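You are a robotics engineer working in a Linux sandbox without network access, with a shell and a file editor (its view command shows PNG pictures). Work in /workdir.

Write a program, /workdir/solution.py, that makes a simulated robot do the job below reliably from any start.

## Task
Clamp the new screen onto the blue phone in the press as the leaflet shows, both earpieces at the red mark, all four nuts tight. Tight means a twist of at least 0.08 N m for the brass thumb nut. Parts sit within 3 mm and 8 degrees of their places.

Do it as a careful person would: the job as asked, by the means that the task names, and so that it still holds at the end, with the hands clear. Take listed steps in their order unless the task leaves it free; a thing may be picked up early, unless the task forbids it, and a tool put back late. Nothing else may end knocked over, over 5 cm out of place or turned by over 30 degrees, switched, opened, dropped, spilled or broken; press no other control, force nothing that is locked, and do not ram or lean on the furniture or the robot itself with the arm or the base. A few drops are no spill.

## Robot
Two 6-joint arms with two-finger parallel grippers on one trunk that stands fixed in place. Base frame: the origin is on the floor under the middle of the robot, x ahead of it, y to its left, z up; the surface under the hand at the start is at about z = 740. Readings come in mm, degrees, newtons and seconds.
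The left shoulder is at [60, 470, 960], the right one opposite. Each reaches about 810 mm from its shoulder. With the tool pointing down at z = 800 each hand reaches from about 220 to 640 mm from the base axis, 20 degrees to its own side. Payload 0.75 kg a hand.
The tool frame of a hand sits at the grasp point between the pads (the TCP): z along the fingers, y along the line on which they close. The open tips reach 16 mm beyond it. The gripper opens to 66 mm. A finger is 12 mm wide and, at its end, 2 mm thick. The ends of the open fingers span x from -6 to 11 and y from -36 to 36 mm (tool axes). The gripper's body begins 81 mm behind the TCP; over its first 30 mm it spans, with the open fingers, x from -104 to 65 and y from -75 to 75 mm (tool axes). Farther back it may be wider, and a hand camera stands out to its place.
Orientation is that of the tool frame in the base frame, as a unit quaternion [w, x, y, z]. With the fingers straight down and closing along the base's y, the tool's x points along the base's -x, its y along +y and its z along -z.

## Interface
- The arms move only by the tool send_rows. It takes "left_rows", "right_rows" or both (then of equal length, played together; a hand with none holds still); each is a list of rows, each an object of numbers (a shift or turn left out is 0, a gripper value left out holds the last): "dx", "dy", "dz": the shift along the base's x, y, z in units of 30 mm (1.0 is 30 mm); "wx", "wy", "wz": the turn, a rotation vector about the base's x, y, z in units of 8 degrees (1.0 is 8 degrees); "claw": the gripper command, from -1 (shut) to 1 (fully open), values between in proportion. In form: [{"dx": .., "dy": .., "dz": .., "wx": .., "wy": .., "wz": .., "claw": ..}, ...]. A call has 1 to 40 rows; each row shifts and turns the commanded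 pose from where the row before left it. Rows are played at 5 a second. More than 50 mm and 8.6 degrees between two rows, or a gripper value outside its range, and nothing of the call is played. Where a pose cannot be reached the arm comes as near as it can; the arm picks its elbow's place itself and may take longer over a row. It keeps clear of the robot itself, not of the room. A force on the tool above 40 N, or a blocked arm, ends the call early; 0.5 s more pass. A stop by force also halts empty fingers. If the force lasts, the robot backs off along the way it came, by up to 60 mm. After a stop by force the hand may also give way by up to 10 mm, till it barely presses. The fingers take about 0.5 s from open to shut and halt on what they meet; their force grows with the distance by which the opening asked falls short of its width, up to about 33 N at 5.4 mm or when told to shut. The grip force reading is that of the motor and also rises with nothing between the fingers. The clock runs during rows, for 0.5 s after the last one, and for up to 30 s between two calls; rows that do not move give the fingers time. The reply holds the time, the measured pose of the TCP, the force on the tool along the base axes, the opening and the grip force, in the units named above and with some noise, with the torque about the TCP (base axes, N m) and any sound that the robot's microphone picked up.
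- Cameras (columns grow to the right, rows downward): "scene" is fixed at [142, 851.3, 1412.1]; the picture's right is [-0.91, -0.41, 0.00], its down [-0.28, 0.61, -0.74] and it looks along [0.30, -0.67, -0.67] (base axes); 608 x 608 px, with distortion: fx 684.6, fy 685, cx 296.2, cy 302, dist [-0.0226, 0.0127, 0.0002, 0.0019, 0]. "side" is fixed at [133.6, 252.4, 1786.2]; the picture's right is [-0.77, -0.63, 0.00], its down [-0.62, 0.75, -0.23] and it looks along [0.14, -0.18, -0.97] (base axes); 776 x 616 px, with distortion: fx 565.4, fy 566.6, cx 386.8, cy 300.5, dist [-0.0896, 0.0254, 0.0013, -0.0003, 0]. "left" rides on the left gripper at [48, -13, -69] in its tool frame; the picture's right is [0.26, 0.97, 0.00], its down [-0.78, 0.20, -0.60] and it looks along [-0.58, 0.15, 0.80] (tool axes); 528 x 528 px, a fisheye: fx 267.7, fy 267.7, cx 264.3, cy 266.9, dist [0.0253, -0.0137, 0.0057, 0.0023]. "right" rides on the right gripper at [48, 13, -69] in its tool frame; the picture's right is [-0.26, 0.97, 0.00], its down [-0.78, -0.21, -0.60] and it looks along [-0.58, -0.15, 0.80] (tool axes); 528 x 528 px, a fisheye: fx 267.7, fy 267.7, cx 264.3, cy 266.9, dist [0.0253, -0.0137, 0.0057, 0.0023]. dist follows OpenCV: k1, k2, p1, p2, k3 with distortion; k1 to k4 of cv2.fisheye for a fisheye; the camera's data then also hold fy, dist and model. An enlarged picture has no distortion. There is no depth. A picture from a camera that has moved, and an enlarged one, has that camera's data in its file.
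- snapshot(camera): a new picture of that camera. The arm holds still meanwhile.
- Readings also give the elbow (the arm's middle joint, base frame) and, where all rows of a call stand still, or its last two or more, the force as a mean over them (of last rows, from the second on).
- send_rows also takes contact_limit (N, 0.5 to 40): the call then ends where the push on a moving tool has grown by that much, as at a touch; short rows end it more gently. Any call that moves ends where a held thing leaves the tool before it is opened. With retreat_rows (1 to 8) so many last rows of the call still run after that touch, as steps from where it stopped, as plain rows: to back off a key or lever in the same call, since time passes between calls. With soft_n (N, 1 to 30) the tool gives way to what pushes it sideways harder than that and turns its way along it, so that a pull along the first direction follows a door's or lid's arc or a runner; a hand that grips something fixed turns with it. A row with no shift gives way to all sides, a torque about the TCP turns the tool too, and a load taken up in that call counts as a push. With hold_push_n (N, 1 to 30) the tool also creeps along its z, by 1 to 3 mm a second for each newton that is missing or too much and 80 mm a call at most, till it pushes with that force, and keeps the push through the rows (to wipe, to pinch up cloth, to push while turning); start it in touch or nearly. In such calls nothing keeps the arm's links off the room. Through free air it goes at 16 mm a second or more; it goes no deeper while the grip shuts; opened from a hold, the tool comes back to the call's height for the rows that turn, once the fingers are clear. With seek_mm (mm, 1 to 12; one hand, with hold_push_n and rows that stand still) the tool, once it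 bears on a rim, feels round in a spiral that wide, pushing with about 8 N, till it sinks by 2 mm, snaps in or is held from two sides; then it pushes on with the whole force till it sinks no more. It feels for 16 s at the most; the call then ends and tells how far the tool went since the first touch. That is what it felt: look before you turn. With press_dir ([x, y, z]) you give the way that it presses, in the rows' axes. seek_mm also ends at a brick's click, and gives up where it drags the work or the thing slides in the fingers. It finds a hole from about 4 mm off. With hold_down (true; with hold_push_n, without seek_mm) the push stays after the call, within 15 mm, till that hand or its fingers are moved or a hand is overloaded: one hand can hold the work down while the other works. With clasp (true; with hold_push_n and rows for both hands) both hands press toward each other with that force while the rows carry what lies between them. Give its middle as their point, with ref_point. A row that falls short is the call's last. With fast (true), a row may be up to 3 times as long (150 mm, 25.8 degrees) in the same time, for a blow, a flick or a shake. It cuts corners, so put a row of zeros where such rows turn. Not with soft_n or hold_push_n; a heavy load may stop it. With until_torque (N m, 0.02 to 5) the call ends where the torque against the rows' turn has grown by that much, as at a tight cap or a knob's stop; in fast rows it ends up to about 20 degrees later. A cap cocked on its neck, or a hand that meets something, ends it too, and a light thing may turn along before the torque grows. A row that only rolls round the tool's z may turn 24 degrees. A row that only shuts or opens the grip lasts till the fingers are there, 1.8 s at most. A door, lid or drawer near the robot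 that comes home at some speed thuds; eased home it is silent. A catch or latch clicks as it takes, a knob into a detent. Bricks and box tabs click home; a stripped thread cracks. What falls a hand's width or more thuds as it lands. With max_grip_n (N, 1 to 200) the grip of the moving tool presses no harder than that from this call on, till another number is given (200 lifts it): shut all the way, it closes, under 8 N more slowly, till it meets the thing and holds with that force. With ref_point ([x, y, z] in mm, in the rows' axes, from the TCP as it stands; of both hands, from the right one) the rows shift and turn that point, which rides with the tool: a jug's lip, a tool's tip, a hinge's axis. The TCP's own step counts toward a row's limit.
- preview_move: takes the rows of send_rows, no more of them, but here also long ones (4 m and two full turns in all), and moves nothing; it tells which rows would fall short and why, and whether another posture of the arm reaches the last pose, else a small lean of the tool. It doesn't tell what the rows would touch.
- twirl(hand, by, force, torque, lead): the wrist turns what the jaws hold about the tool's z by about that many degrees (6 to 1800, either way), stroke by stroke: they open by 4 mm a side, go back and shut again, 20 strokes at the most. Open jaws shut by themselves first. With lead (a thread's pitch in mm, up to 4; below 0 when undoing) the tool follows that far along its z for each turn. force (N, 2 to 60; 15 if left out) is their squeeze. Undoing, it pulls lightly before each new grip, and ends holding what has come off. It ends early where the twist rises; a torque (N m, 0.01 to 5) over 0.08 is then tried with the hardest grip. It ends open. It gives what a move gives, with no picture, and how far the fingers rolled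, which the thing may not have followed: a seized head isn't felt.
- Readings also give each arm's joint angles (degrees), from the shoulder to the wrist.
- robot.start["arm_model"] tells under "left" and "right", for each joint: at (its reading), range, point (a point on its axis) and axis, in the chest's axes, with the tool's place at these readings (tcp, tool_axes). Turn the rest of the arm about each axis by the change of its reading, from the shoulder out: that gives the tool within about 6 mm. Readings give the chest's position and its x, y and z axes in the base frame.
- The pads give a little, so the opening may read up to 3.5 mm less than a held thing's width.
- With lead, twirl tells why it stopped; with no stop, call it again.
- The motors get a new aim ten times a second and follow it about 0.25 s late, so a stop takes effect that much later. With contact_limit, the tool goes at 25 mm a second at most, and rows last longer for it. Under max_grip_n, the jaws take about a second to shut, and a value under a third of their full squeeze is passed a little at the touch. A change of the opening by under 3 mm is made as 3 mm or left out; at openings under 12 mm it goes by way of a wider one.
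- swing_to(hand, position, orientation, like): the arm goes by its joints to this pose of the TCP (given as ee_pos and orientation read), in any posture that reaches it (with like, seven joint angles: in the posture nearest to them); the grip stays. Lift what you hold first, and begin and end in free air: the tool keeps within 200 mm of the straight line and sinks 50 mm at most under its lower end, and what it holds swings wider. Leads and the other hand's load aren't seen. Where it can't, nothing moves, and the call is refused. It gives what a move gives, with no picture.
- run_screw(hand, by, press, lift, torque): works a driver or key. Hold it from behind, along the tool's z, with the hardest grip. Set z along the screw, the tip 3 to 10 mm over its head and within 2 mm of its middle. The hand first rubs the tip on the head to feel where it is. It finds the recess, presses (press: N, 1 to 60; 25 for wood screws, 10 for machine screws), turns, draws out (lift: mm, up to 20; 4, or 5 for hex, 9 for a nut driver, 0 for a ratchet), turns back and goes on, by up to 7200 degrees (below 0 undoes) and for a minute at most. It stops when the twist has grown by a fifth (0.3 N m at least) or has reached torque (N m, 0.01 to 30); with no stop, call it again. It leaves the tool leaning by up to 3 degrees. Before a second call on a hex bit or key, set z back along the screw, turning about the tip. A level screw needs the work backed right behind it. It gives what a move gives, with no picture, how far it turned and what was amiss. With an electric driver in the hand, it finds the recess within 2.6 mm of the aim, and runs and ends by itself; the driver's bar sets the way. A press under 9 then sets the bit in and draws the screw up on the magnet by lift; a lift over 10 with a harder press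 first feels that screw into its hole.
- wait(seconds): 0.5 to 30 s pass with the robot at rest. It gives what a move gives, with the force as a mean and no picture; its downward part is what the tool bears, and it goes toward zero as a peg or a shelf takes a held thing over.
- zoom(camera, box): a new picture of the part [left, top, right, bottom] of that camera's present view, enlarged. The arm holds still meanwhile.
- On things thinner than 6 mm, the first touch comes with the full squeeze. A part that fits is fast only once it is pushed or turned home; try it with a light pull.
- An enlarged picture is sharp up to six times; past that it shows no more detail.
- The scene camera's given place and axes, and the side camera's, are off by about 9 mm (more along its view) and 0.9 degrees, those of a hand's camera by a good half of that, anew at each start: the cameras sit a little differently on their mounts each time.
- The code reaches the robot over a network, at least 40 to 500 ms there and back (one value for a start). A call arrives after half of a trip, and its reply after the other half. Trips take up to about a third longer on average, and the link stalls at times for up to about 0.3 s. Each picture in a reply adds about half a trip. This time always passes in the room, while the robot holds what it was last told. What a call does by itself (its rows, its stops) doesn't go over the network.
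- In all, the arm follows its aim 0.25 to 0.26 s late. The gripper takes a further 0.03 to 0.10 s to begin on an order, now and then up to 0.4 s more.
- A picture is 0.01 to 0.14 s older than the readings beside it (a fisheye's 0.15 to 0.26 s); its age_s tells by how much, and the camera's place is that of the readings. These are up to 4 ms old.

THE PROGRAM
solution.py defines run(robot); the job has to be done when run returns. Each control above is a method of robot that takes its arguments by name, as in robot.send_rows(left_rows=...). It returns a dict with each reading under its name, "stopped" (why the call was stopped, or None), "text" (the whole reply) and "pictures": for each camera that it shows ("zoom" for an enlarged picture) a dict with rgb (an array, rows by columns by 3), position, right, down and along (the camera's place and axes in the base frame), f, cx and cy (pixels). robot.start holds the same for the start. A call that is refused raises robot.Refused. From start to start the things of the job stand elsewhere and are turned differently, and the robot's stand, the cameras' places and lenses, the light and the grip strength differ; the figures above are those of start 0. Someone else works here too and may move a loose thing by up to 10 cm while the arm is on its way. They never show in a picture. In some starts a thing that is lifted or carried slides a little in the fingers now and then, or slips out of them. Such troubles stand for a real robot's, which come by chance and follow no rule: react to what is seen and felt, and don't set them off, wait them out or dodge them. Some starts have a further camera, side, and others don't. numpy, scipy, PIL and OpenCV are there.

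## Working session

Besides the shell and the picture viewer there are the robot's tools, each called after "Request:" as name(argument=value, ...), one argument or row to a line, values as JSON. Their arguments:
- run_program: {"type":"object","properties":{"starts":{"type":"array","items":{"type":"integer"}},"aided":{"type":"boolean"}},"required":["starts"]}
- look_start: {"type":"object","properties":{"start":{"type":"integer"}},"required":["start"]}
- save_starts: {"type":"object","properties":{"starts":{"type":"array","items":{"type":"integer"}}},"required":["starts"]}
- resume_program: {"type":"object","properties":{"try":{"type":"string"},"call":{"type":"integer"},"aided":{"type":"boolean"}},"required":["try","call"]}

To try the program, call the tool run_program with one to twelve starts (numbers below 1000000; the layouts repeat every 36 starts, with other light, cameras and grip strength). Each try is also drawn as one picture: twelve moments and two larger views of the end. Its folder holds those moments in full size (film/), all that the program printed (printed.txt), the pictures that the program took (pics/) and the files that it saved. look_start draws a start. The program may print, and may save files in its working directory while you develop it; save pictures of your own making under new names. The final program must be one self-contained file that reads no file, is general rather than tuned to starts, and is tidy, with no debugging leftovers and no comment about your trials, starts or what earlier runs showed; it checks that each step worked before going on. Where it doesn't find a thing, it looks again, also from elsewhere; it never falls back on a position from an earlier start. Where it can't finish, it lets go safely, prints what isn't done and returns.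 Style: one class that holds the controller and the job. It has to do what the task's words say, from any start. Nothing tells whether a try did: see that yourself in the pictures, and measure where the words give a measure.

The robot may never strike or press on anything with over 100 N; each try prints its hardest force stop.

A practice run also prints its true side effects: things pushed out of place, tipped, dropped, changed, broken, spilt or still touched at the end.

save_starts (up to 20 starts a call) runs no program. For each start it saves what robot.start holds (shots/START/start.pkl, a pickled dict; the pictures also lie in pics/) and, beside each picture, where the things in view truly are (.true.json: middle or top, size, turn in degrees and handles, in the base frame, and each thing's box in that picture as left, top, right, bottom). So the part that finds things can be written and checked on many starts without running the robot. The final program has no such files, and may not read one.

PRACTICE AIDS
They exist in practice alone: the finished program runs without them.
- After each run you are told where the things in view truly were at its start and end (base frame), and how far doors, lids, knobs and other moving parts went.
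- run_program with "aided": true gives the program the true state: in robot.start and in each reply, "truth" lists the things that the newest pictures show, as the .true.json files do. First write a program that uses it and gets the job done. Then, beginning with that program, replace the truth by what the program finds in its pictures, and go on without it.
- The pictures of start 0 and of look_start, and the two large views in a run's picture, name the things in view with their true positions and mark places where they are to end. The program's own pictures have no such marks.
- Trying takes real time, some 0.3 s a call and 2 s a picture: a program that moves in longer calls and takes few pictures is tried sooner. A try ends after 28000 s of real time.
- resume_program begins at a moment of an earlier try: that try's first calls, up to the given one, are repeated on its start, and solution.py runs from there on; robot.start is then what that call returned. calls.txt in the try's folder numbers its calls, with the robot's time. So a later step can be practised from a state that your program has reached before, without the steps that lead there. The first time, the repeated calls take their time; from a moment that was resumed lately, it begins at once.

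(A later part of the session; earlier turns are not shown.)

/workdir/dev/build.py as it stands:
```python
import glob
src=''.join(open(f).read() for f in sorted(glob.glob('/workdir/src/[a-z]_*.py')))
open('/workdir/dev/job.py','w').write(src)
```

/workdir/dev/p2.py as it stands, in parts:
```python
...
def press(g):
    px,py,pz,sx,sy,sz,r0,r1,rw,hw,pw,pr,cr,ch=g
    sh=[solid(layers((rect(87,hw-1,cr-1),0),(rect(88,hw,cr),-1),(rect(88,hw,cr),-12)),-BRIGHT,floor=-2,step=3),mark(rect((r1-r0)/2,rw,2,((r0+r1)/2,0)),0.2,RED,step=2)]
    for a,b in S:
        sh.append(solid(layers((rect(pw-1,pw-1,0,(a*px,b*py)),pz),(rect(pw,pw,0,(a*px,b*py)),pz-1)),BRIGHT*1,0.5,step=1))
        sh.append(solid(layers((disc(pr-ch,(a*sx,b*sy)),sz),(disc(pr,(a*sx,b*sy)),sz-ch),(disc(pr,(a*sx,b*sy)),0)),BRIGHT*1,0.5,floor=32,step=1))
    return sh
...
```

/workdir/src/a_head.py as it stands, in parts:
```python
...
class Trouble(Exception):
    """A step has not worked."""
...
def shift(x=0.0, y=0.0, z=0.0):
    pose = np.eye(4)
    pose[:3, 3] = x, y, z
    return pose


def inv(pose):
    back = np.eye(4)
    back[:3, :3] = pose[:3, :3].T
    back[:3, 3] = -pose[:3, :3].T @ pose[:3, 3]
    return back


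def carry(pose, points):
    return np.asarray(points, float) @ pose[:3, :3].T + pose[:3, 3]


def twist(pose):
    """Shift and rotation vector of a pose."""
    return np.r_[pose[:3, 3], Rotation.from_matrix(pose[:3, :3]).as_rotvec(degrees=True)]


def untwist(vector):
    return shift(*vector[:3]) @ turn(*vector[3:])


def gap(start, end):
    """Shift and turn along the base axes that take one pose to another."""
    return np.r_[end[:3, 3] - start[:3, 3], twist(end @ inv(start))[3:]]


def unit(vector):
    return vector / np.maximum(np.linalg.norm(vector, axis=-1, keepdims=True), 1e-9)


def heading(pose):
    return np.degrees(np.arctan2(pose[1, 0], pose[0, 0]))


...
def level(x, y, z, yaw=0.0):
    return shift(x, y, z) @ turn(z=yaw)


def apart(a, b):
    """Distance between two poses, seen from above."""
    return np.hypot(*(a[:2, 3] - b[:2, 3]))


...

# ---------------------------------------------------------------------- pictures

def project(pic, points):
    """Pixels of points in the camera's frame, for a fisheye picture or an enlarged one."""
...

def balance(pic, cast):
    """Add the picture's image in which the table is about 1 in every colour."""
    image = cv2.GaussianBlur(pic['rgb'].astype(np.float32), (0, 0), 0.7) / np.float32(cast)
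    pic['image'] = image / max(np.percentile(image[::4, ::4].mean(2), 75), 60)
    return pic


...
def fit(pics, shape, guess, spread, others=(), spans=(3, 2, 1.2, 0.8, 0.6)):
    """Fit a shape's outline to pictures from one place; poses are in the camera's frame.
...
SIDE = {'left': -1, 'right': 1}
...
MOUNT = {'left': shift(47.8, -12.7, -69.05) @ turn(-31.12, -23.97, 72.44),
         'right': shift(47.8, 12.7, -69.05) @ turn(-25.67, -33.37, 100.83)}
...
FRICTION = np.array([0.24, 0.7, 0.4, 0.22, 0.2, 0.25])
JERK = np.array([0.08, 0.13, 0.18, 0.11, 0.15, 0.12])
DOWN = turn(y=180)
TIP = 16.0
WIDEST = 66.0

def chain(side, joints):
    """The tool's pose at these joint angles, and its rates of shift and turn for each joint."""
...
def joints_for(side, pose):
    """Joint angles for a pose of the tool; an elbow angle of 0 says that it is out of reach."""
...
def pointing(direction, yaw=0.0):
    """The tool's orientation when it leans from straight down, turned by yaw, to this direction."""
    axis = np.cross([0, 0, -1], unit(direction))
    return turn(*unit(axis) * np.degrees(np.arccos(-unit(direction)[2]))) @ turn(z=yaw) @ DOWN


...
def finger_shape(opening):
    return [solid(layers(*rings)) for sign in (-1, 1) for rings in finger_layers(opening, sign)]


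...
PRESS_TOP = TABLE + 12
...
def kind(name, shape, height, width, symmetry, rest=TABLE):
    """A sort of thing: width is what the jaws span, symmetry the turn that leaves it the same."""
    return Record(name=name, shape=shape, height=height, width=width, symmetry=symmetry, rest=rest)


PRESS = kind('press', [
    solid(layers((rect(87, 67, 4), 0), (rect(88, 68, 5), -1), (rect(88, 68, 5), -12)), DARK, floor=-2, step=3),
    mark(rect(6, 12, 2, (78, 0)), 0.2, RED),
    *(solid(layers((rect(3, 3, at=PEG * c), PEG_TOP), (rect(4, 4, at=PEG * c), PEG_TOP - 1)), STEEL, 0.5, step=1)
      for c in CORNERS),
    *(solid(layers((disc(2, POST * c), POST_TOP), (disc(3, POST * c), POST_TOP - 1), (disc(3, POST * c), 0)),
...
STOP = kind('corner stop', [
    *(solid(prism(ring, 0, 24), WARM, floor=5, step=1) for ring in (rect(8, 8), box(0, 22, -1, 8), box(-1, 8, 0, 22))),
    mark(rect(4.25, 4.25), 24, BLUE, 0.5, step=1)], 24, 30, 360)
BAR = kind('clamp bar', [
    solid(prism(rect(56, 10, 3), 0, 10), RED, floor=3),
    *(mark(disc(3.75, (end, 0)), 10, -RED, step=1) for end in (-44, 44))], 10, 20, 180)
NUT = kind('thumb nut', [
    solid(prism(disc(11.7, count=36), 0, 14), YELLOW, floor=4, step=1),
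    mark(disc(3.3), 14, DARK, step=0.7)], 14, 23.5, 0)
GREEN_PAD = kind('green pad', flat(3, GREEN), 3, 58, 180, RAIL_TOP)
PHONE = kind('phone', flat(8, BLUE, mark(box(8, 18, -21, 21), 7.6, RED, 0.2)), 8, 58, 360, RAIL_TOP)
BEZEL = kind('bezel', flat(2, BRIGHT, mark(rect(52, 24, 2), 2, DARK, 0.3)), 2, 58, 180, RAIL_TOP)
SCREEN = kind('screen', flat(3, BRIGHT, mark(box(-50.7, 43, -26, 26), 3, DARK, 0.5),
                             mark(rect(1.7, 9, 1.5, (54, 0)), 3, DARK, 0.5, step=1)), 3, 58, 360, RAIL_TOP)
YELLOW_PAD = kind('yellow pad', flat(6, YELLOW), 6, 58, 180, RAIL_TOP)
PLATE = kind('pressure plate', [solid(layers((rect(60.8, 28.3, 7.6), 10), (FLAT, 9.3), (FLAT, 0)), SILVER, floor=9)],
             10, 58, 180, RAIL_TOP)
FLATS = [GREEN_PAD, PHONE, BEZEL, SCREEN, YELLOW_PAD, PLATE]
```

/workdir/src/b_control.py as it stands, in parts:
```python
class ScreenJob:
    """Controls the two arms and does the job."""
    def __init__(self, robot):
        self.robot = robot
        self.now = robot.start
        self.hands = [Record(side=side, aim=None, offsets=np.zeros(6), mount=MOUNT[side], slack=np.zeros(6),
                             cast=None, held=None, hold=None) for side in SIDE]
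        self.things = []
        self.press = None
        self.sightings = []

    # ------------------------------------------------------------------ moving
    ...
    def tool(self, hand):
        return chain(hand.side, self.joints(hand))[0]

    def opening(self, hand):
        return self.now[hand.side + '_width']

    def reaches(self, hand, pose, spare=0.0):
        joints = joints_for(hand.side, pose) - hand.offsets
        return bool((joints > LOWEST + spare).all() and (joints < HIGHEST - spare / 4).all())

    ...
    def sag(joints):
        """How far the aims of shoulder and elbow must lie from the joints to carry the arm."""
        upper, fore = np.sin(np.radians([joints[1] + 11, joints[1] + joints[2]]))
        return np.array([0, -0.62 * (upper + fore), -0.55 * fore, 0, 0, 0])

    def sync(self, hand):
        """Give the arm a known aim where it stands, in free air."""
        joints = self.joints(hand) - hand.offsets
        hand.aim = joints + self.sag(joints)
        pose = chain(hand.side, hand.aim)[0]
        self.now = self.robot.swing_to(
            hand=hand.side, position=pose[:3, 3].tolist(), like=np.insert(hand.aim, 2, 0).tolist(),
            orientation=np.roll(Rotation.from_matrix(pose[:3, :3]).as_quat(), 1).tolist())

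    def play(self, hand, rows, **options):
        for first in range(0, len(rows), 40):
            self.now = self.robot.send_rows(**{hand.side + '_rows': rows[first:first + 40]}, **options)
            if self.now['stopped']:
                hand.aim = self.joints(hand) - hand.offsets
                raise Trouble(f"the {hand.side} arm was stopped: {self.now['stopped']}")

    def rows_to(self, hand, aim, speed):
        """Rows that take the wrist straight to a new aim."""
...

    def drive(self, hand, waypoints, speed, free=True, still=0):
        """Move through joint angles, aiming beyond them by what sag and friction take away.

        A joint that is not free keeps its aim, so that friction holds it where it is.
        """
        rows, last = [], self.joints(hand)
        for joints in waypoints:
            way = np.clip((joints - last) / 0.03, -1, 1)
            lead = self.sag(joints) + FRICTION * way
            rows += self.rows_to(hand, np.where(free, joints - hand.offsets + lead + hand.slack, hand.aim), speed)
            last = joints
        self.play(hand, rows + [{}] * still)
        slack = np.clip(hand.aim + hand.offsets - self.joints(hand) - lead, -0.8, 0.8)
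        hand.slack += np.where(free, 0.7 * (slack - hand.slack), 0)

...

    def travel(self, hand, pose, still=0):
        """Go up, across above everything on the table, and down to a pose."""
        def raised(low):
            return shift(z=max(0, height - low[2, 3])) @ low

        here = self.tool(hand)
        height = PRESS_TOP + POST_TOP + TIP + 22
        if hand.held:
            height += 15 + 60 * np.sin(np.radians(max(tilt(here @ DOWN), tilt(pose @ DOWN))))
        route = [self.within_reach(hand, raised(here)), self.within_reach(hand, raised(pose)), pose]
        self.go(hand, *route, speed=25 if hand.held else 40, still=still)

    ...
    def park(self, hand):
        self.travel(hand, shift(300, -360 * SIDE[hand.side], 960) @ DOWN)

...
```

View /tmp/a.png

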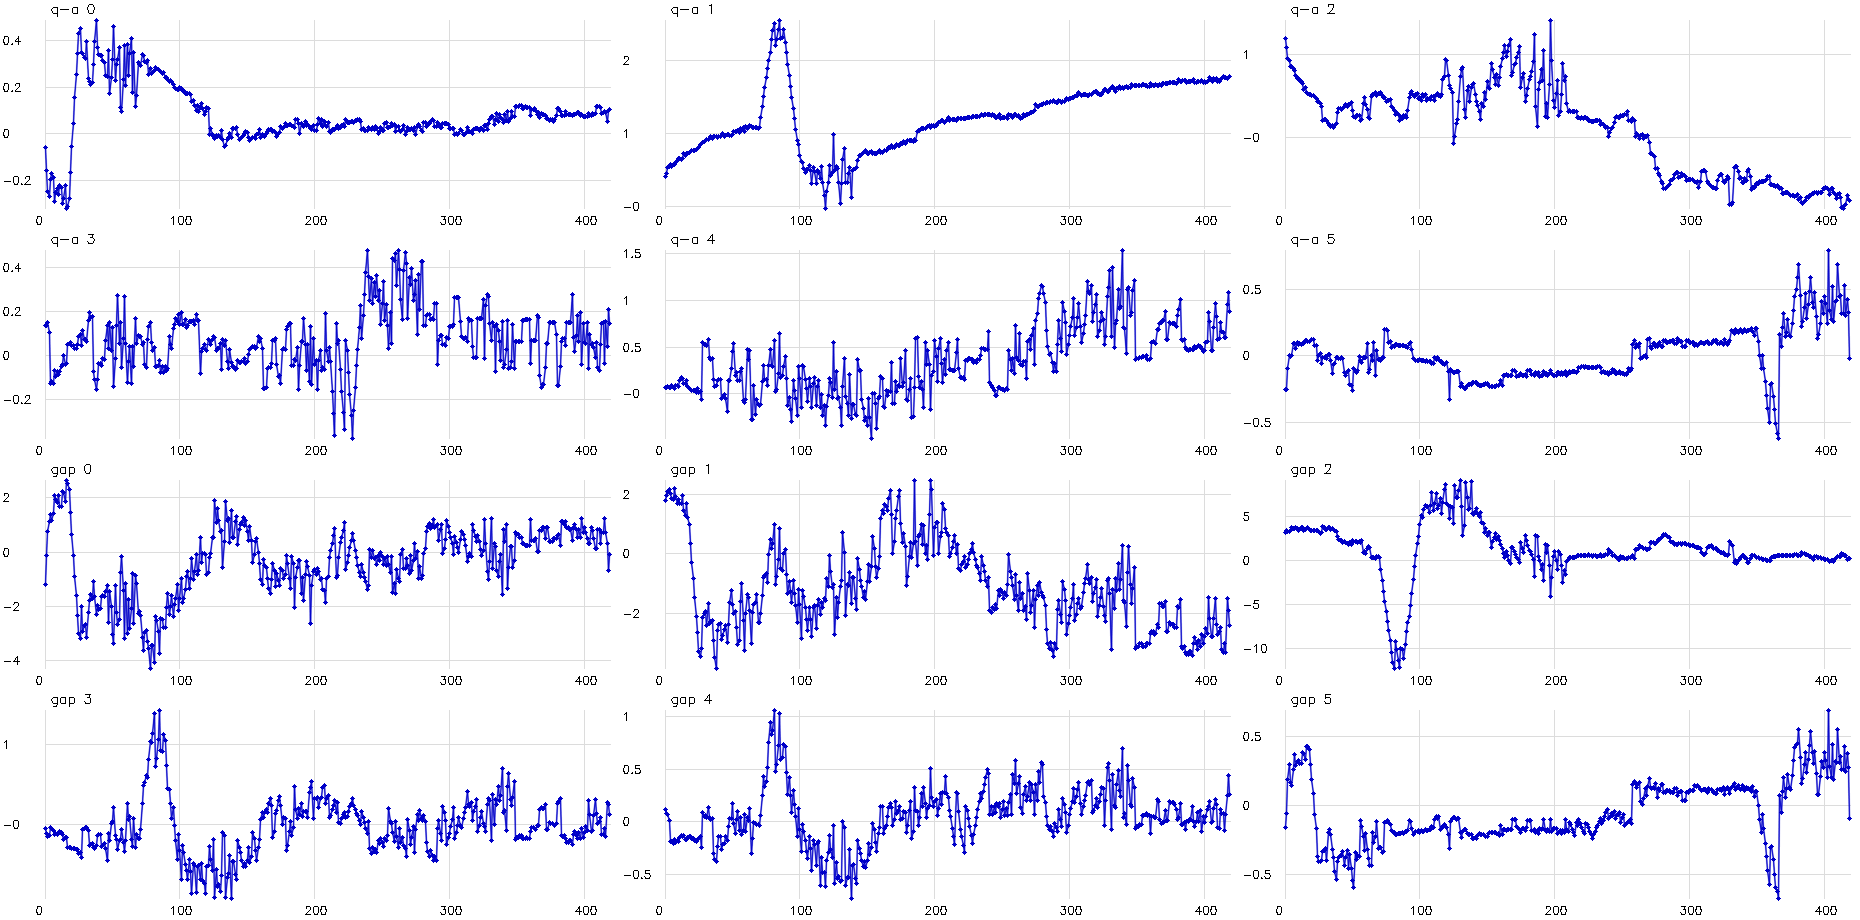

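```bash
cd /workdir; python3 - <<'E'
import re
s=open('src/a_head.py').read()
s=s.replace("JERK = np.array([0.08, 0.13, 0.18, 0.11, 0.15, 0.12])\n",
"JOINT_SETS = sorted(map(np.array, list(product((False, True), repeat=6))[1:]), key=lambda free: free @ [5, 4, 6, 1, 1, 1])\n")
open('src/a_head.py','w').write(s)
s=open('src/b_control.py').read()
a=s.index("    def drive(self");b=s.index("    def travel(self")
s=s[:a]+'''    def drive(self, hand, waypoints, speed, free=True, still=0, touching=False):
        """Move through joint angles, aiming beyond them by what sag and friction take away.

        A joint that is not free keeps its aim, so that friction holds it where it is.
        """
        rows, last = [], hand.goal if touching else self.joints(hand)
        for joints in waypoints:
            friction = FRICTION * np.clip((joints - last) / 0.03, -1, 1)
            for stage in (joints,) if rows else (last, joints):
                aim = stage - hand.offsets + self.sag(stage) + friction + hand.slack
                rows += self.rows_to(hand, np.where(free, aim, hand.aim), speed)
            last = joints
        hand.goal = last
        self.play(hand, rows + [{}] * still)
        if not touching:
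            hand.slack = np.clip(hand.slack + 0.6 * free * (last - self.joints(hand)), -1.5, 1.5)

    def go(self, hand, *poses, speed=25, still=0, touching=False):
        if not all(self.reaches(hand, pose, -4) for pose in poses):
            raise Trouble(f'the {hand.side} arm does not reach')
        self.drive(hand, [joints_for(hand.side, pose) for pose in poses], speed, still=still, touching=touching)

    def nudge(self, hand, goal, point, limits):
        """One correction toward a goal for the frame point on the tool, by as few joints as will do."""
        joints = self.joints(hand)
        pose, rates = chain(hand.side, joints)
        rates[:3] += np.cross(rates[3:].T, pose[:3, :3] @ point[:3, 3]).T
        rates, miss = rates / limits[:, None], gap(pose @ point, goal) / limits
        for free in JOINT_SETS:
            step = np.zeros(6)
            step[free] = np.linalg.lstsq(rates[:, free], miss, rcond=None)[0]
            if np.abs(miss - rates @ step).max() < 0.7:
                break
        self.drive(hand, [joints + step], 10, free)

    def settle(self, hand, goal, point=np.eye(4), across=1.0, up=1.5, yaw=0.8, lean=1.2, tries=12):
        """Correct until the frame point on the tool is within these limits of goal; tell whether it is."""
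        limits = np.array([across, across, up, lean, lean, yaw])
        for left in range(tries, -1, -1):
            if np.abs(gap(self.tool(hand) @ point, goal) / limits).max() < 1:
                return True
            if left:
                self.nudge(hand, goal, point, limits)
        return False

'''+s[b:]
s=s.replace("""        self.hands = [Record(side=side, aim=None, offsets=np.zeros(6), mount=MOUNT[side], slack=np.zeros(6),
                             cast=None, held=None, hold=None) for side in SIDE]""",
"""        self.hands = [Record(side=side, aim=None, goal=None, slack=np.zeros(6), offsets=np.zeros(6), mount=MOUNT[side],
                             lens=robot.start['pictures'][side], cast=None, held=None, hold=None) for side in SIDE]""")
s=s.replace("""        joints = self.joints(hand) - hand.offsets
        hand.aim = joints + self.sag(joints)
""","""        hand.goal, hand.slack = self.joints(hand), np.zeros(6)
        hand.aim = hand.goal - hand.offsets + self.sag(hand.goal)
""")
s=s.replace("""                hand.aim = self.joints(hand) - hand.offsets
""","""                hand.goal = self.joints(hand)
                hand.aim = hand.goal - hand.offsets
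""")
open('src/b_control.py','w').write(s)
E
cat > src/c_look.py <<'E'
    # ------------------------------------------------------------------ looking

    def camera(self, hand):
        return self.tool(hand) @ hand.mount

    def look(self, hand):
        pic = self.robot.snapshot(camera=hand.side)['pictures'][hand.side]
        if hand.cast is None:
            hand.cast = colour_cast(pic)
        return balance(pic, hand.cast)

    def close_up(self, hand, points, margin=10):
        """An enlarged picture of the region round these points."""
        pixels = project(hand.lens, carry(inv(self.camera(hand)), points))
        size = hand.lens['rgb'].shape[0]
        low, high = np.clip(pixels.min(0), 0, size), np.clip(pixels.max(0), 0, size)
        half = np.clip((high - low).max() / 2 + margin, 45, 190)
        middle = np.clip((low + high) / 2, half, size - half)
        frame = [int(v) for v in (*(middle - half), *(middle + half))]
        return balance(self.robot.zoom(camera=hand.side, box=frame)['pictures']['zoom'], hand.cast)

    def measure(self, hand, pics, shape, guess, spread, others=(), **options):
        """Fit a shape near a pose in the base frame; place is where it is found."""
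        camera = self.camera(hand)
        others = [(finger_shape(self.opening(hand)), inv(hand.mount)),
                  *((other.kind.shape, inv(camera) @ other.pose) for other in others)]
        seen = fit(pics, shape, inv(camera) @ guess, spread, others, **options)
        seen.place = camera @ seen.pose
        return seen

    def viewpoints(self, hand, point, distances, leans):
        """Poses of the tool, clear of all on the table, from which its camera has a free sight of a point."""
        for distance, lean, yaw in product(distances, leans, range(-180, 180, 30)):
            for toward in np.radians(np.arange(0, 360, 45) if lean else [0]):
                direction = np.cos(toward), np.sin(toward), -1 / np.tan(np.radians(max(lean, 1e-6)))
                pose = shift(*point) @ pointing(np.array(direction), yaw) @ shift(*-MOUNT[hand.side][:3, 3] - distance * SIGHT)
                if pose[2, 3] > PRESS_TOP + 90 and 200 < pose[0, 3] < point[0] + 10 and self.reaches(hand, pose, 8):
                    yield pose

    # ------------------------------------------------------------------ calibrating

    def sight_press(self, hand, error=3.0):
        """Measure the press, which may be off by error, and keep the sighting for the calibration."""
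        pic, others = self.look(hand), [thing for thing in self.things if apart(thing.pose, self.press.pose) < 100]
        spans = [span for span in (15, 12, 9, 6, 4, 3, 2, 1.2, 0.8, 0.6) if span <= error]
        best = None
        for x, y in sorted(product((0, -error, error), repeat=2), key=np.linalg.norm):
            seen = self.measure(hand, [pic], PRESS.shape, self.press.pose @ shift(x, y),
                                np.array([3, 3, 3, 1, 1, 1]) * error / 3, others, spans=spans)
            if best is None or seen.hits > best.hits:
                best = seen
            if best.share > 0.75:
                break
        if best.share < 0.55 or best.hits < 60:
            return False
        blur = np.linalg.inv(best.info) + np.diag(np.square([0.2, 0.2, 0.25, 0.15, 0.15, 0.08]))
        self.sightings.append(Record(hand=hand, joints=self.joints(hand) - hand.offsets, pose=best.pose,
                                     weight=np.linalg.cholesky(np.linalg.inv(blur)).T, stand=len(self.stands) - 1))
        self.calibrate()
        return True

    def calibrate(self):
        """Fit the joints' offsets, the cameras' mounts and each stand of the press to all sightings."""
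        def misses(values):
            arms, stands = values[:24].reshape(2, 12), values[24:].reshape(-1, 3)
            rows = [(arms / [1.5, 1, 1, 3, 3, 3, 4, 4, 10, 0.5, 0.5, 0.5]).ravel() / 1.5, (values[24:] - start[24:]) / 50]
            for seen in self.sightings:
                side, arm, (x, y, yaw) = seen.hand.side, arms[self.hands.index(seen.hand)], stands[seen.stand]
                camera = chain(side, seen.joints + arm[:6])[0] @ MOUNT[side] @ untwist(arm[6:])
                rows.append(seen.weight @ twist(inv(camera @ seen.pose) @ level(x, y, PRESS_TOP, yaw)))
            return np.concatenate(rows)

        start = np.concatenate([np.r_[hand.offsets, twist(inv(MOUNT[hand.side]) @ hand.mount)] for hand in self.hands]
                               + [(*stand[:2, 3], heading(stand)) for stand in self.stands])
        values = least_squares(misses, start, loss='soft_l1', f_scale=2, max_nfev=12, ftol=1e-4).x
        for hand, arm in zip(self.hands, values[:24].reshape(2, 12)):
            hand.goal = hand.goal + arm[:6] - hand.offsets
            hand.offsets, hand.mount = arm[:6], MOUNT[hand.side] @ untwist(arm[6:])
        self.stands = [level(x, y, PRESS_TOP, yaw) for x, y, yaw in values[24:].reshape(-1, 3)]
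        self.press.pose = self.stands[-1]

    def study_press(self, hand, count):
        """Sight the press from postures that are as unlike the earlier ones as can be."""
        views = list(self.viewpoints(hand, self.press.pose[:3, 3], (200, 260), (0, 14, 28)))
        postures = np.array([joints_for(hand.side, pose) for pose in views]) * [1, 1, 0.5, 1.5, 1, 0.5]
        tried = [seen.joints * [1, 1, 0.5, 1.5, 1, 0.5] for seen in self.sightings if seen.hand is hand]
        for _ in range(2 * count):
            k = np.linalg.norm(postures[:, None] - tried, axis=2).min(1).argmax()
            tried.append(postures[k])
            self.travel(hand, views[k], still=2)
            count -= self.sight_press(hand, 15 if sum(seen.hand is hand for seen in self.sightings) < 4 else 6)
            if not count:
                return
        raise Trouble(f'the {hand.side} camera does not see the press well enough')

E
python3 - <<'E'
s=open('/workdir/src/a_head.py').read()
s=s.replace('''def balance(pic, cast):''','''def colour_cast(pic):
    """The tint that a camera gives the grey table."""
    colours = pic['rgb'][20:200, 100:430].reshape(-1, 3).astype(float)
    bright = colours.mean(1)
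    grey = (bright > 0.8 * np.percentile(bright, 60)) & (np.ptp(colours, axis=1) < 0.22 * bright) & (bright < 235)
    cast = np.median(colours[grey], 0) if grey.sum() > 100 else np.ones(3)
    return cast / cast.mean()


def balance(pic, cast):''')
s=s.replace("TIP = 16.0\n","SIGHT = unit(np.array([-0.1, 0, 1]))\nTIP = 16.0\n")
open('/workdir/src/a_head.py','w').write(s)
s=open('/workdir/src/b_control.py').read()
s=s.replace("        self.sightings = []\n","        self.stands = []\n        self.sightings = []\n")
open('/workdir/src/b_control.py','w').write(s)
E
cat > dev/aid.py <<'E'
"""Development helpers: truth seeds, state pickles."""
import pickle,time,os
from job import *
import job
np.set_printoptions(precision=2,suppress=True,linewidth=220)
KINDS={'screen press':PRESS,'orange corner stop':STOP,'green rubber pad':GREEN_PAD,'open blue phone':PHONE,'white screen bezel':BEZEL,'new phone screen':SCREEN,'yellow rubber pad':YELLOW_PAD,'pressure plate':PLATE,'red clamp bar':BAR,'brass thumb nut':NUT}
def true_things(tr):
    tr=tr['things'] if isinstance(tr,dict) else tr;out=[]
    for t in tr:
        k=KINDS.get(t['name'])
        if k is None: continue
        x,y,_=t['centre'];z=t['foot_top_z'][0]
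        if k is PRESS: P=level(x,y,752,t['yaw']+90)
        elif k is STOP: P=level(x,y,z,t['yaw']+180)@shift(-7,-7)
        elif k in (BAR,NUT): P=level(x,y,z,t['yaw'])
        else: P=level(x,y,752.5 if abs(z-752.5)<1 else z,t['yaw']+90)
        out.append(Record(kind=k,pose=P,seated=False))
    return out
ALL=[PRESS,STOP,BAR,NUT]+FLATS
class P(pickle.Pickler):
    def persistent_id(s,o):
        for i,k in enumerate(ALL):
            if o is k: return i
class U(pickle.Unpickler):
    def persistent_load(s,i): return ALL[i]
def save(j,name):
    d={k:v for k,v in j.__dict__.items() if k not in('robot',) and not callable(v)}
    P(open(name+'.pkl','wb')).dump(d);print('SAVED',name,'t',j.now['time_s'])
def load(j,path):
    d=U(open(path,'rb')).load();j.__dict__.update(d)
def xyz(P): return np.r_[P[:3,3],twist(P)[3:]]
E
python3 dev/build.py; cat > solution.py <<'E'
import sys; sys.path.insert(0,'/workdir/dev')
from aid import *
def run(robot):
    j=ScreenJob(robot);T=true_things(robot.start['truth'])
    j.press=T[0];j.stands=[T[0].pose];t0=time.time()
    for h in j.hands: j.sync(h);j.park(h)
    for h in j.hands:
        v=min(j.viewpoints(h,j.press.pose[:3,3],(260,),(0,14,28)),key=lambda p:np.abs(joints_for(h.side,p)-j.joints(h)).sum())
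        j.travel(h,v,still=2);print(j.sight_press(h,15),h.offsets)
        j.study_press(h,7);print(h.side,h.offsets,twist(inv(MOUNT[h.side])@h.mount),xyz(j.press.pose),time.time()-t0)
        j.park(h)
    for s in j.sightings: print(s.hand.side,s.joints,twist(inv(chain(s.hand.side,s.joints+s.hand.offsets)[0]@s.hand.mount@s.pose)@j.press.pose))
    j.things=T[1:];save(j,'cal')
    rng=np.random.default_rng(0)
    h=j.hands[0];pt=shift(0,0,16)
    for k in range(8):
        P=level(rng.uniform(330,400),rng.uniform(0,250),900,rng.uniform(-40,40))@DOWN
        j.travel(h,shift(z=25)@P);j.go(h,P);t=j.now['time_s'];e0=gap(j.tool(h),P)
        ok=j.settle(h,P@pt,pt,0.6,1.2,0.5,1.0,tries=20);print('first',e0,ok,round(j.now['time_s']-t),gap(j.tool(h)@pt,P@pt))
        out=[]
        for dz in (5,12,24):
            G=shift(z=-dz)@P@pt;j.nudge(h,G,pt,np.array([.6,.6,1,1.2,1.2,.6]));out.append(gap(j.tool(h)@pt,G)[[0,1,2,5]])
        print('    ',*out)
E
```

```text
(no output)
```

Request:
run_program(
  starts=[10],
  aided=true,
)

```text
start 10: the program ran to its end; ended at 276 s after 150 calls; force stops 0; side effects: none; picture: runs/012_start10/film.png
truly, at the start (base frame, mm): screen press middle [419.0, 52.0, 772.0], turned -88.0 degrees; orange corner stop middle [289.0, 162.0, 752.0], turned 157.0 degrees; orange corner stop middle [376.0, 216.0, 752.0], turned -177.0 degrees; orange corner stop middle [270.0, 41.0, 752.0], turned -91.0 degrees; orange corner stop middle [383.0, 357.0, 752.0], turned -140.0 degrees; green rubber pad middle [511.0, 357.0, 754.0], turned -92.0 degrees; open blue phone middle [508.0, 271.0, 757.0], turned -92.0 degrees; white screen bezel middle [504.0, 185.0, 754.0], turned -92.0 degrees; new phone screen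 middle [520.0, -105.0, 754.0], turned -87.0 degrees; yellow rubber pad middle [525.0, -191.0, 756.0], turned -87.0 degrees; pressure plate middle [530.0, -277.0, 758.0], turned -87.0 degrees; red clamp bar middle [263.0, -114.0, 745.0], turned -93.0 degrees; red clamp bar middle [364.0, -326.0, 745.0], turned 11.0 degrees; brass thumb nut middle [280.0, -16.0, 747.0], turned -24.0 degrees; brass thumb nut middle [330.0, -60.0, 747.0], turned -145.0 degrees; brass thumb nut middle [328.0, -147.0, 747.0], turned 61.0 degrees
truly, at the end (base frame, mm): screen press middle [419.0, 52.0, 772.0], turned -88.0 degrees; orange corner stop middle [289.0, 162.0, 752.0], turned 157.0 degrees; orange corner stop middle [376.0, 216.0, 752.0], turned -177.0 degrees; orange corner stop middle [270.0, 41.0, 752.0], turned -91.0 degrees; orange corner stop middle [383.0, 357.0, 752.0], turned -140.0 degrees; green rubber pad middle [511.0, 357.0, 754.0], turned -92.0 degrees; open blue phone middle [508.0, 271.0, 757.0], turned -92.0 degrees; white screen bezel middle [504.0, 185.0, 754.0], turned -92.0 degrees; new phone screen middle [520.0, -105.0, 754.0], turned -87.0 degrees; yellow rubber pad middle [525.0, -191.0, 756.0], turned -87.0 degrees; pressure plate middle [530.0, -277.0, 758.0], turned -87.0 degrees; red clamp bar middle [263.0, -114.0, 745.0], turned -93.0 degrees; red clamp bar middle [364.0, -326.0, 745.0], turned 11.0 degrees; brass thumb nut middle [280.0, -16.0, 747.0], turned -24.0 degrees; brass thumb nut middle [330.0, -60.0, 747.0], turned -145.0 degrees; brass thumb nut middle [328.0, -147.0, 747.0], turned 61.0 degrees
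.95 -164.29] [ 0.23 -0.23 -0.32  0.25  0.22 -0.1 ]
left [ 38.44  22.95 102.01  35.31  43.01 160.33] [-0.11  0.2   0.11 -0.32 -0.56 -0.07]
left [  53.92   18.41  111.91  -10.06   23.8  -150.27] [ 0.24 -0.15 -0.68 -0.1  -0.05 -0.04]
left [ 60.81  26.71  93.25 -30.37  51.47 104.64] [ 0.17  0.03  0.41 -0.49 -0.02  0.05]
left [ 65.79  34.63  80.75 -29.09  57.38 -43.  ] [-0.42 -0.01  0.12 -0.44  0.14 -0.01]
right [56.09 26.76 81.78 -7.12 44.7  30.11] [-0.22  0.06  0.16  0.1  -0.1   0.02]
right [  72.62   41.61   59.21  -28.87   72.4  -161.37] [-0.01 -0.02  0.03  0.2  -0.19  0.  ]
right [  49.8    39.39   68.2    20.29   52.91 -113.78] [ 0.13 -0.28  0.1  -0.    0.16  0.17]
right [ 72.29  39.61  63.13 -31.39  69.86 167.04] [-0.12 -0.07 -0.13  0.05 -0.14 -0.05]
right [ 47.77  35.9   79.54  22.47  45.78 148.22] [-0.    0.07 -0.24  0.3   0.16  0.09]
right [ 63.07  37.12  77.21 -15.8   39.4  -82.91] [0.03 0.03 0.21 0.15 0.01 0.05]
right [ 67.06  55.81  38.15 -29.65  75.23  36.93] [ 0.06  0.04 -0.05  0.05 -0.05 -0.06]
right [ 59.52  32.03  89.78 -15.06  31.18 153.23] [ 0.03 -0.07 -0.38  0.42 -0.06  0.02]
SAVED cal t 141.9
first [-1.74  1.11  0.   -0.08  0.02  0.07] True 17 [-0.03 -0.04  0.66 -0.86 -0.53  0.07]
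     [-0.88  1.09 -1.68 -0.02] [-1.42  1.9  -0.27 -0.02] [-2.46  3.71 -1.17  0.01]
first [ 0.88 -2.14  0.39 -0.33 -0.22 -0.13] True 13 [-0.44  0.38 -0.95  0.8   0.32 -0.1 ]
     [-0.8   0.81  1.39 -0.04] [-2.58  2.68 -0.43  0.04] [-5.27  4.87 -0.7   0.24]
first [-0.73  2.59 -1.53  0.03 -0.16  0.17] True 8 [-0.31  0.18  0.81  0.19 -0.44 -0.15]
     [-1.53  1.36 -0.62 -0.13] [-2.7   2.44 -0.2  -0.16] [-3.85  4.14  0.15 -0.07]
first [-1.5   0.52 -2.03  0.22 -0.09 -0.01] True 6 [ 0.18 -0.47 -0.85 -0.02 -0.    0.36]
     [-1.49  0.9  -0.45  0.35] [-2.7   1.81  0.26  0.35] [-3.73  2.77  1.6   0.31]
first [-1.17  1.1   0.28  0.17  0.17 -0.15] True 7 [-0.53 -0.28 -0.43  0.13  0.24  0.07]
     [-2.28  2.89 -2.49  0.09] [-4.06  5.54 -3.82  0.11] [-3.96  5.39  2.27  0.08]
first [ 0.31 -1.82 -0.94 -0.12  0.03  0.45] True 7 [-0.32  0.14 -0.55  0.55  0.27 -0.3 ]
     [-1.66  1.64  0.26 -0.52] [-1.33  1.45  1.83  0.04] [-3.75  3.75 -0.68  0.08]
first [ 0.06  0.88  1.32 -0.04 -0.09 -0.05] True 16 [0.6  0.2  0.28 0.02 0.26 0.37]
     [ 1.1  -0.33  1.35  0.33] [-1.12  2.32 -1.71  0.33] [-2.83  4.45 -1.4   0.35]
first [-0.19 -1.86 -0.58 -0.27 -0.04 -0.08] True 4 [-0.19 -0.42 -0.29  0.5   0.15 -0.26]
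     [-1.42  0.48  0.03 -0.06] [-2.92  1.76 -1.1  -0.07] [-4.54  4.03  0.23 -0.17]
```

```bash
cd /workdir; cat runs/012_start10/printed.txt; python3 -c "
import pickle;print(pickle.load(open('/tmp/cal.pkl','rb')))"
```

```text
True [-0.2   0.19 -0.59  0.47 -0.48  0.54]
left [-0.    0.14 -0.06 -1.68 -1.23  4.78] [ 0.25  3.06  4.01 -0.15  0.38  0.12] [427.78  56.6  752.     0.     0.     2.9 ] 44.600080728530884
True [-0.56  0.71 -0.37  0.79 -0.57  0.89]
right [-1.56  0.05 -0.21  3.87  0.46  2.5 ] [-1.44 -1.89  2.21  0.04 -0.15 -0.  ] [422.76  52.46 752.     0.     0.     1.89] 81.81222772598267
left [ 48.15  10.63 107.19  -2.8   34.82  20.32] [-0.64  0.8   0.53 -0.09  0.15 -0.14]
left [  67.15   52.23   50.12  -26.06   89.73 -140.38] [-0.07 -0.48  0.31 -0.3   0.1   0.04]
left [ 67.24  51.31  39.97 -25.75  99.59 153.75] [ 0.14  0.4  -0.23 -0.3   0.29  0.03]
left [  39.62   24.94   97.53   32.73   44.95 -164.29] [ 0.23 -0.23 -0.32  0.25  0.22 -0.1 ]
left [ 38.44  22.95 102.01  35.31  43.01 160.33] [-0.11  0.2   0.11 -0.32 -0.56 -0.07]
left [  53.92   18.41  111.91  -10.06   23.8  -150.27] [ 0.24 -0.15 -0.68 -0.1  -0.05 -0.04]
left [ 60.81  26.71  93.25 -30.37  51.47 104.64] [ 0.17  0.03  0.41 -0.49 -0.02  0.05]
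left [ 65.79  34.63  80.75 -29.09  57.38 -43.  ] [-0.42 -0.01  0.12 -0.44  0.14 -0.01]
right [56.09 26.76 81.78 -7.12 44.7  30.11] [-0.22  0.06  0.16  0.1  -0.1   0.02]
right [  72.62   41.61   59.21  -28.87   72.4  -161.37] [-0.01 -0.02  0.03  0.2  -0.19  0.  ]
right [  49.8    39.39   68.2    20.29   52.91 -113.78] [ 0.13 -0.28  0.1  -0.    0.16  0.17]
right [ 72.29  39.61  63.13 -31.39  69.86 167.04] [-0.12 -0.07 -0.13  0.05 -0.14 -0.05]
right [ 47.77  35.9   79.54  22.47  45.78 148.22] [-0.    0.07 -0.24  0.3   0.16  0.09]
right [ 63.07  37.12  77.21 -15.8   39.4  -82.91] [0.03 0.03 0.21 0.15 0.01 0.05]
right [ 67.06  55.81  38.15 -29.65  75.23  36.93] [ 0.06  0.04 -0.05  0.05 -0.05 -0.06]
right [ 59.52  32.03  89.78 -15.06  31.18 153.23] [ 0.03 -0.07 -0.38  0.42 -0.06  0.02]
SAVED cal t 141.9
first [-1.74  1.11  0.   -0.08  0.02  0.07] True 17 [-0.03 -0.04  0.66 -0.86 -0.53  0.07]
     [-0.88  1.09 -1.68 -0.02] [-1.42  1.9  -0.27 -0.02] [-2.46  3.71 -1.17  0.01]
first [ 0.88 -2.14  0.39 -0.33 -0.22 -0.13] True 13 [-0.44  0.38 -0.95  0.8   0.32 -0.1 ]
     [-0.8   0.81  1.39 -0.04] [-2.58  2.68 -0.43  0.04] [-5.27  4.87 -0.7   0.24]
first [-0.73  2.59 -1.53  0.03 -0.16  0.17] True 8 [-0.31  0.18  0.81  0.19 -0.44 -0.15]
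     [-1.53  1.36 -0.62 -0.13] [-2.7   2.44 -0.2  -0.16] [-3.85  4.14  0.15 -0.07]
first [-1.5   0.52 -2.03  0.22 -0.09 -0.01] True 6 [ 0.18 -0.47 -0.85 -0.02 -0.    0.36]
     [-1.49  0.9  -0.45  0.35] [-2.7   1.81  0.26  0.35] [-3.73  2.77  1.6   0.31]
first [-1.17  1.1   0.28  0.17  0.17 -0.15] True 7 [-0.53 -0.28 -0.43  0.13  0.24  0.07]
     [-2.28  2.89 -2.49  0.09] [-4.06  5.54 -3.82  0.11] [-3.96  5.39  2.27  0.08]
first [ 0.31 -1.82 -0.94 -0.12  0.03  0.45] True 7 [-0.32  0.14 -0.55  0.55  0.27 -0.3 ]
     [-1.66  1.64  0.26 -0.52] [-1.33  1.45  1.83  0.04] [-3.75  3.75 -0.68  0.08]
first [ 0.06  0.88  1.32 -0.04 -0.09 -0.05] True 16 [0.6  0.2  0.28 0.02 0.26 0.37]
     [ 1.1  -0.33  1.35  0.33] [-1.12  2.32 -1.71  0.33] [-2.83  4.45 -1.4   0.35]
first [-0.19 -1.86 -0.58 -0.27 -0.04 -0.08] True 4 [-0.19 -0.42 -0.29  0.5   0.15 -0.26]
     [-1.42  0.48  0.03 -0.06] [-2.92  1.76 -1.1  -0.07] [-4.54  4.03  0.23 -0.17]
{('005_start10', 'left'): (array([ 0.97432063,  0.26248548, -0.17732542, -1.72645399, -1.12648495,
        4.5087857 ]), array([[ 2.57721425e-01, -7.74826377e-01, -5.77255362e-01,
         4.32926446e+01],
       [ 9.66201828e-01,  2.03077877e-01,  1.58787293e-01,
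        -1.11982908e+01],
       [-5.80478924e-03, -5.98668073e-01,  8.00976181e-01,
        -6.87817440e+01],
       [ 0.00000000e+00,  0.00000000e+00,  0.00000000e+00,
         1.00000000e+00]])), ('005_start10', 'right'): (array([-1.24746157,  0.23407004, -0.33353599,  3.86623454,  0.53005982,
        2.75159176]), array([[-2.57880394e-01, -7.76053064e-01, -5.75533965e-01,
         4.82473713e+01],
       [ 9.66175169e-01, -2.06023643e-01, -1.55112225e-01,
         1.11723904e+01],
       [ 1.80171353e-03, -5.96067027e-01,  8.02932658e-01,
        -6.70587757e+01],
       [ 0.00000000e+00,  0.00000000e+00,  0.00000000e+00,
         1.00000000e+00]])), ('005_start12', 'left'): (array([-0.78040061,  0.12799839, -0.28023683,  1.15586335,  2.05742584,
        2.56350535]), array([[ 2.56596151e-01, -7.77938741e-01, -5.73558829e-01,
         4.82342219e+01],
       [ 9.66518675e-01,  2.06373398e-01,  1.52484987e-01,
        -1.39990556e+01],
       [-2.56694405e-04, -5.93482381e-01,  8.04846941e-01,
        -7.03352928e+01],
       [ 0.00000000e+00,  0.00000000e+00,  0.00000000e+00,
         1.00000000e+00]])), ('005_start12', 'right'): (array([-0.25748246,  0.34689454, -0.13513037,  0.82015816, -0.05529737,
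       -4.73067459]), array([[-2.55067813e-01, -7.81157221e-01, -5.69854198e-01,
         5.42503609e+01],
       [ 9.66904457e-01, -2.02393749e-01, -1.55346520e-01,
         1.44626583e+01],
       [ 6.01512852e-03, -5.90618461e-01,  8.06928529e-01,
        -8.00109487e+01],
       [ 0.00000000e+00,  0.00000000e+00,  0.00000000e+00,
         1.00000000e+00]]))}
```

```bash
cd /workdir; sed -i 's|rates\[:3\] += np.cross(rates\[3:\].T, pose\[:3, :3\] @ point\[:3, 3\]).T|rates[:3] += np.radians(np.cross(rates[3:].T, pose[:3, :3] @ point[:3, 3])).T|' src/b_control.py; python3 dev/build.py; grep -n -B1 -A1 " 141.9 s" runs/012_start10/calls.txt
cat >> dev/aid.py <<'E'
E
python3 - <<'E'
s=open('/workdir/dev/aid.py').read()
s=s.replace("print('SAVED',name,'t',j.now['time_s'])","print('SAVED',name,'t',j.now['time_s'])")
open('/workdir/dev/aid.py','w').write(s)
E
cat > solution.py <<'E'
import sys; sys.path.insert(0,'/workdir/dev')
from aid import *
def run(robot):
    j=ScreenJob(robot);load(j,'/workdir/runs/012_start10/cal.pkl')
    rng=np.random.default_rng(0)
    h=j.hands[0];pt=shift(0,0,16)
    for k in range(10):
        P=level(rng.uniform(330,400),rng.uniform(0,250),900,rng.uniform(-40,40))@DOWN
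        j.travel(h,shift(z=25)@P);j.go(h,P);t=j.now['time_s'];e0=gap(j.tool(h),P)
        ok=j.settle(h,P@pt,pt,0.6,1.2,0.5,1.0,tries=20);print('first',e0,ok,round(j.now['time_s']-t),gap(j.tool(h)@pt,P@pt))
        out=[]
        for dz in (5,12,24):
            G=shift(z=-dz)@P@pt;j.nudge(h,G,pt,np.array([.6,.6,1,1.2,1.2,.6]));out.append(gap(j.tool(h)@pt,G)[[0,1,2,5]])
        print('    ',*out)
E
```

```text
41-41 137.5 s snapshot
42:42 141.9 s send_rows
43-43 144.8 s send_rows
```

Request:
resume_program(
  try="012_start10",
  call=42,
  aided=true,
)

```text
start 10: the program crashed; ended at 142 s after 0 calls; force stops 0; side effects: none; picture: runs/013_start10/film.png
truly, at the start (base frame, mm): screen press middle [419.0, 52.0, 772.0], turned -88.0 degrees; orange corner stop middle [289.0, 162.0, 752.0], turned 157.0 degrees; orange corner stop middle [376.0, 216.0, 752.0], turned -177.0 degrees; orange corner stop middle [270.0, 41.0, 752.0], turned -91.0 degrees; orange corner stop middle [383.0, 357.0, 752.0], turned -140.0 degrees; green rubber pad middle [511.0, 357.0, 754.0], turned -92.0 degrees; open blue phone middle [508.0, 271.0, 757.0], turned -92.0 degrees; white screen bezel middle [504.0, 185.0, 754.0], turned -92.0 degrees; new phone screen middle [520.0, -105.0, 754.0], turned -87.0 degrees; yellow rubber pad middle [525.0, -191.0, 756.0], turned -87.0 degrees; pressure plate middle [530.0, -277.0, 758.0], turned -87.0 degrees; red clamp bar middle [263.0, -114.0, 745.0], turned -93.0 degrees; red clamp bar middle [364.0, -326.0, 745.0], turned 11.0 degrees; brass thumb nut middle [280.0, -16.0, 747.0], turned -24.0 degrees; brass thumb nut middle [330.0, -60.0, 747.0], turned -145.0 degrees; brass thumb nut middle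 [328.0, -147.0, 747.0], turned 61.0 degrees
truly, at the end (base frame, mm): screen press middle [419.0, 52.0, 772.0], turned -88.0 degrees; orange corner stop middle [289.0, 162.0, 752.0], turned 157.0 degrees; orange corner stop middle [376.0, 216.0, 752.0], turned -177.0 degrees; orange corner stop middle [270.0, 41.0, 752.0], turned -91.0 degrees; orange corner stop middle [383.0, 357.0, 752.0], turned -140.0 degrees; green rubber pad middle [511.0, 357.0, 754.0], turned -92.0 degrees; open blue phone middle [508.0, 271.0, 757.0], turned -92.0 degrees; white screen bezel middle [504.0, 185.0, 754.0], turned -92.0 degrees; new phone screen middle [520.0, -105.0, 754.0], turned -87.0 degrees; yellow rubber pad middle [525.0, -191.0, 756.0], turned -87.0 degrees; pressure plate middle [530.0, -277.0, 758.0], turned -87.0 degrees; red clamp bar middle [263.0, -114.0, 745.0], turned -93.0 degrees; red clamp bar middle [364.0, -326.0, 745.0], turned 11.0 degrees; brass thumb nut middle [280.0, -16.0, 747.0], turned -24.0 degrees; brass thumb nut middle [330.0, -60.0, 747.0], turned -145.0 degrees; brass thumb nut middle [328.0, -147.0, 747.0], turned 61.0 degrees
Traceback (most recent call last):
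  File "solution.py", line 4, in run
    j=ScreenJob(robot);load(j,'/workdir/runs/012_start10/cal.pkl')
  File "/workdir/dev/job.py", line 424, in __init__
    lens=robot.start['pictures'][side], cast=None, held=None, hold=None) for side in SIDE]
         ~~~~~~~~~~~~~~~~~~~~~~~^^^^^^
KeyError: 'left'
```

```bash
cd /workdir; python3 - <<'E'
s=open('src/b_control.py').read()
s=s.replace("lens=robot.start['pictures'][side], cast","lens=None, cast")
open('src/b_control.py','w').write(s)
s=open('src/c_look.py').read()
s=s.replace("""            hand.cast = colour_cast(pic)
""","""            hand.lens, hand.cast = pic, colour_cast(pic)
""")
open('src/c_look.py','w').write(s)
E
python3 dev/build.py
```

```text
(no output)
```

Request:
resume_program(
  try="012_start10",
  call=42,
  aided=true,
)

```text
start 10: the program ran to its end; ended at 274 s after 105 calls; force stops 0; side effects: none; picture: runs/014_start10/film.png
truly, at the start (base frame, mm): screen press middle [419.0, 52.0, 772.0], turned -88.0 degrees; orange corner stop middle [289.0, 162.0, 752.0], turned 157.0 degrees; orange corner stop middle [376.0, 216.0, 752.0], turned -177.0 degrees; orange corner stop middle [270.0, 41.0, 752.0], turned -91.0 degrees; orange corner stop middle [383.0, 357.0, 752.0], turned -140.0 degrees; green rubber pad middle [511.0, 357.0, 754.0], turned -92.0 degrees; open blue phone middle [508.0, 271.0, 757.0], turned -92.0 degrees; white screen bezel middle [504.0, 185.0, 754.0], turned -92.0 degrees; new phone screen middle [520.0, -105.0, 754.0], turned -87.0 degrees; yellow rubber pad middle [525.0, -191.0, 756.0], turned -87.0 degrees; pressure plate middle [530.0, -277.0, 758.0], turned -87.0 degrees; red clamp bar middle [263.0, -114.0, 745.0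], turned -93.0 degrees; red clamp bar middle [364.0, -326.0, 745.0], turned 11.0 degrees; brass thumb nut middle [280.0, -16.0, 747.0], turned -24.0 degrees; brass thumb nut middle [330.0, -60.0, 747.0], turned -145.0 degrees; brass thumb nut middle [328.0, -147.0, 747.0], turned 61.0 degrees
truly, at the end (base frame, mm): screen press middle [419.0, 52.0, 772.0], turned -88.0 degrees; orange corner stop middle [289.0, 162.0, 752.0], turned 157.0 degrees; orange corner stop middle [376.0, 216.0, 752.0], turned -177.0 degrees; orange corner stop middle [270.0, 41.0, 752.0], turned -91.0 degrees; orange corner stop middle [383.0, 357.0, 752.0], turned -140.0 degrees; green rubber pad middle [511.0, 357.0, 754.0], turned -92.0 degrees; open blue phone middle [508.0, 271.0, 757.0], turned -92.0 degrees; white screen bezel middle [504.0, 185.0, 754.0], turned -92.0 degrees; new phone screen middle [520.0, -105.0, 754.0], turned -87.0 degrees; yellow rubber pad middle [525.0, -191.0, 756.0], turned -87.0 degrees; pressure plate middle [530.0, -277.0, 758.0], turned -87.0 degrees; red clamp bar middle [263.0, -114.0, 745.0], turned -93.0 degrees; red clamp bar middle [364.0, -326.0, 745.0], turned 11.0 degrees; brass thumb nut middle [280.0, -16.0, 747.0], turned -24.0 degrees; brass thumb nut middle [330.0, -60.0, 747.0], turned -145.0 degrees; brass thumb nut middle [328.0, -147.0, 747.0], turned 61.0 degrees
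first [-1.92  1.01  0.18  0.16  0.16 -0.17] True 11 [-0.15  0.43 -0.    0.09 -0.01  0.19]
     [-1.47  1.81 -2.83  0.19] [-0.74  0.93 -3.09  0.19] [-0.08  0.68  2.47 -0.1 ]
first [ 0.97 -1.25 -1.22 -0.08 -0.04 -0.03] True 11 [ 0.55 -0.31 -0.3   0.22  0.58 -0.08]
     [-0.15  1.2   0.95 -0.16] [-0.83 -0.36 -0.87  0.11] [ 0.67 -1.16  1.34  0.08]
first [-2.02  0.98 -1.22  0.18 -0.07 -0.06] True 2 [ 0.22 -0.16 -0.19  0.04 -0.55 -0.18]
     [-0.26  0.91 -0.77 -0.25] [ 0.31  0.26  1.86 -0.23] [ 1.43 -1.26  1.52 -0.19]
first [-1.49  1.89 -1.98 -0.02  0.32  0.01] True 3 [-0.54  0.38 -0.51  0.24 -0.18 -0.01]
     [ 0.32 -0.21 -0.46 -0.11] [ 0.65 -0.16  1.18 -0.02] [ 1.27 -1.31  1.53 -0.06]
first [-0.17 -0.22  2.72 -0.02 -0.19 -0.18] True 8 [ 0.04 -0.03  0.25 -0.07  0.33 -0.23]
     [-0.9   1.93 -2.78 -0.23] [ 0.17  0.04 -2.9  -0.23] [ 0.59 -0.56  2.21 -0.19]
first [ 1.59 -2.43  0.29 -0.05 -0.16  0.06] True 8 [-0.31  0.4   0.35  0.79  0.3  -0.23]
     [ 1.13 -1.01 -0.9  -0.18] [-1.02  0.86 -1.1  -0.06] [ 1.63 -1.55  1.5  -0.12]
first [-2.35  1.45 -1.07  0.15 -0.06 -0.04] True 3 [-0.55 -0.23  1.02 -0.42 -0.05  0.21]
     [-0.29  0.09  0.43  0.2 ] [-0.11  0.69  0.3   0.09] [ 0.97 -0.75 -0.44  0.12]
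first [-0.56 -0.95 -1.42  0.05  0.24 -0.06] True 6 [-0.11  0.55 -1.01  0.72  0.25 -0.09]
     [ 0.01  0.67 -0.96 -0.17] [ 0.59  0.08  0.51 -0.16] [ 1.08 -1.38  1.15  0.03]
first [-0.59  1.79  0.65 -0.    0.11  0.05] True 6 [ 0.47 -0.51  0.05 -0.72  0.02  0.  ]
     [-2.2   2.52 -4.54 -0.06] [ 0.3   0.11 -0.58 -0.01] [ 0.02  0.27 -2.33  0.24]
first [-0.16 -0.43 -2.32  0.07  0.03  0.1 ] True 1 [-0.29 -0.5  -0.71  0.01  0.07  0.17]
     [-0.34 -0.31  0.29  0.2 ] [ 0.88 -1.32  2.25  0.16] [-0.4  -1.34  0.66  0.23]
```

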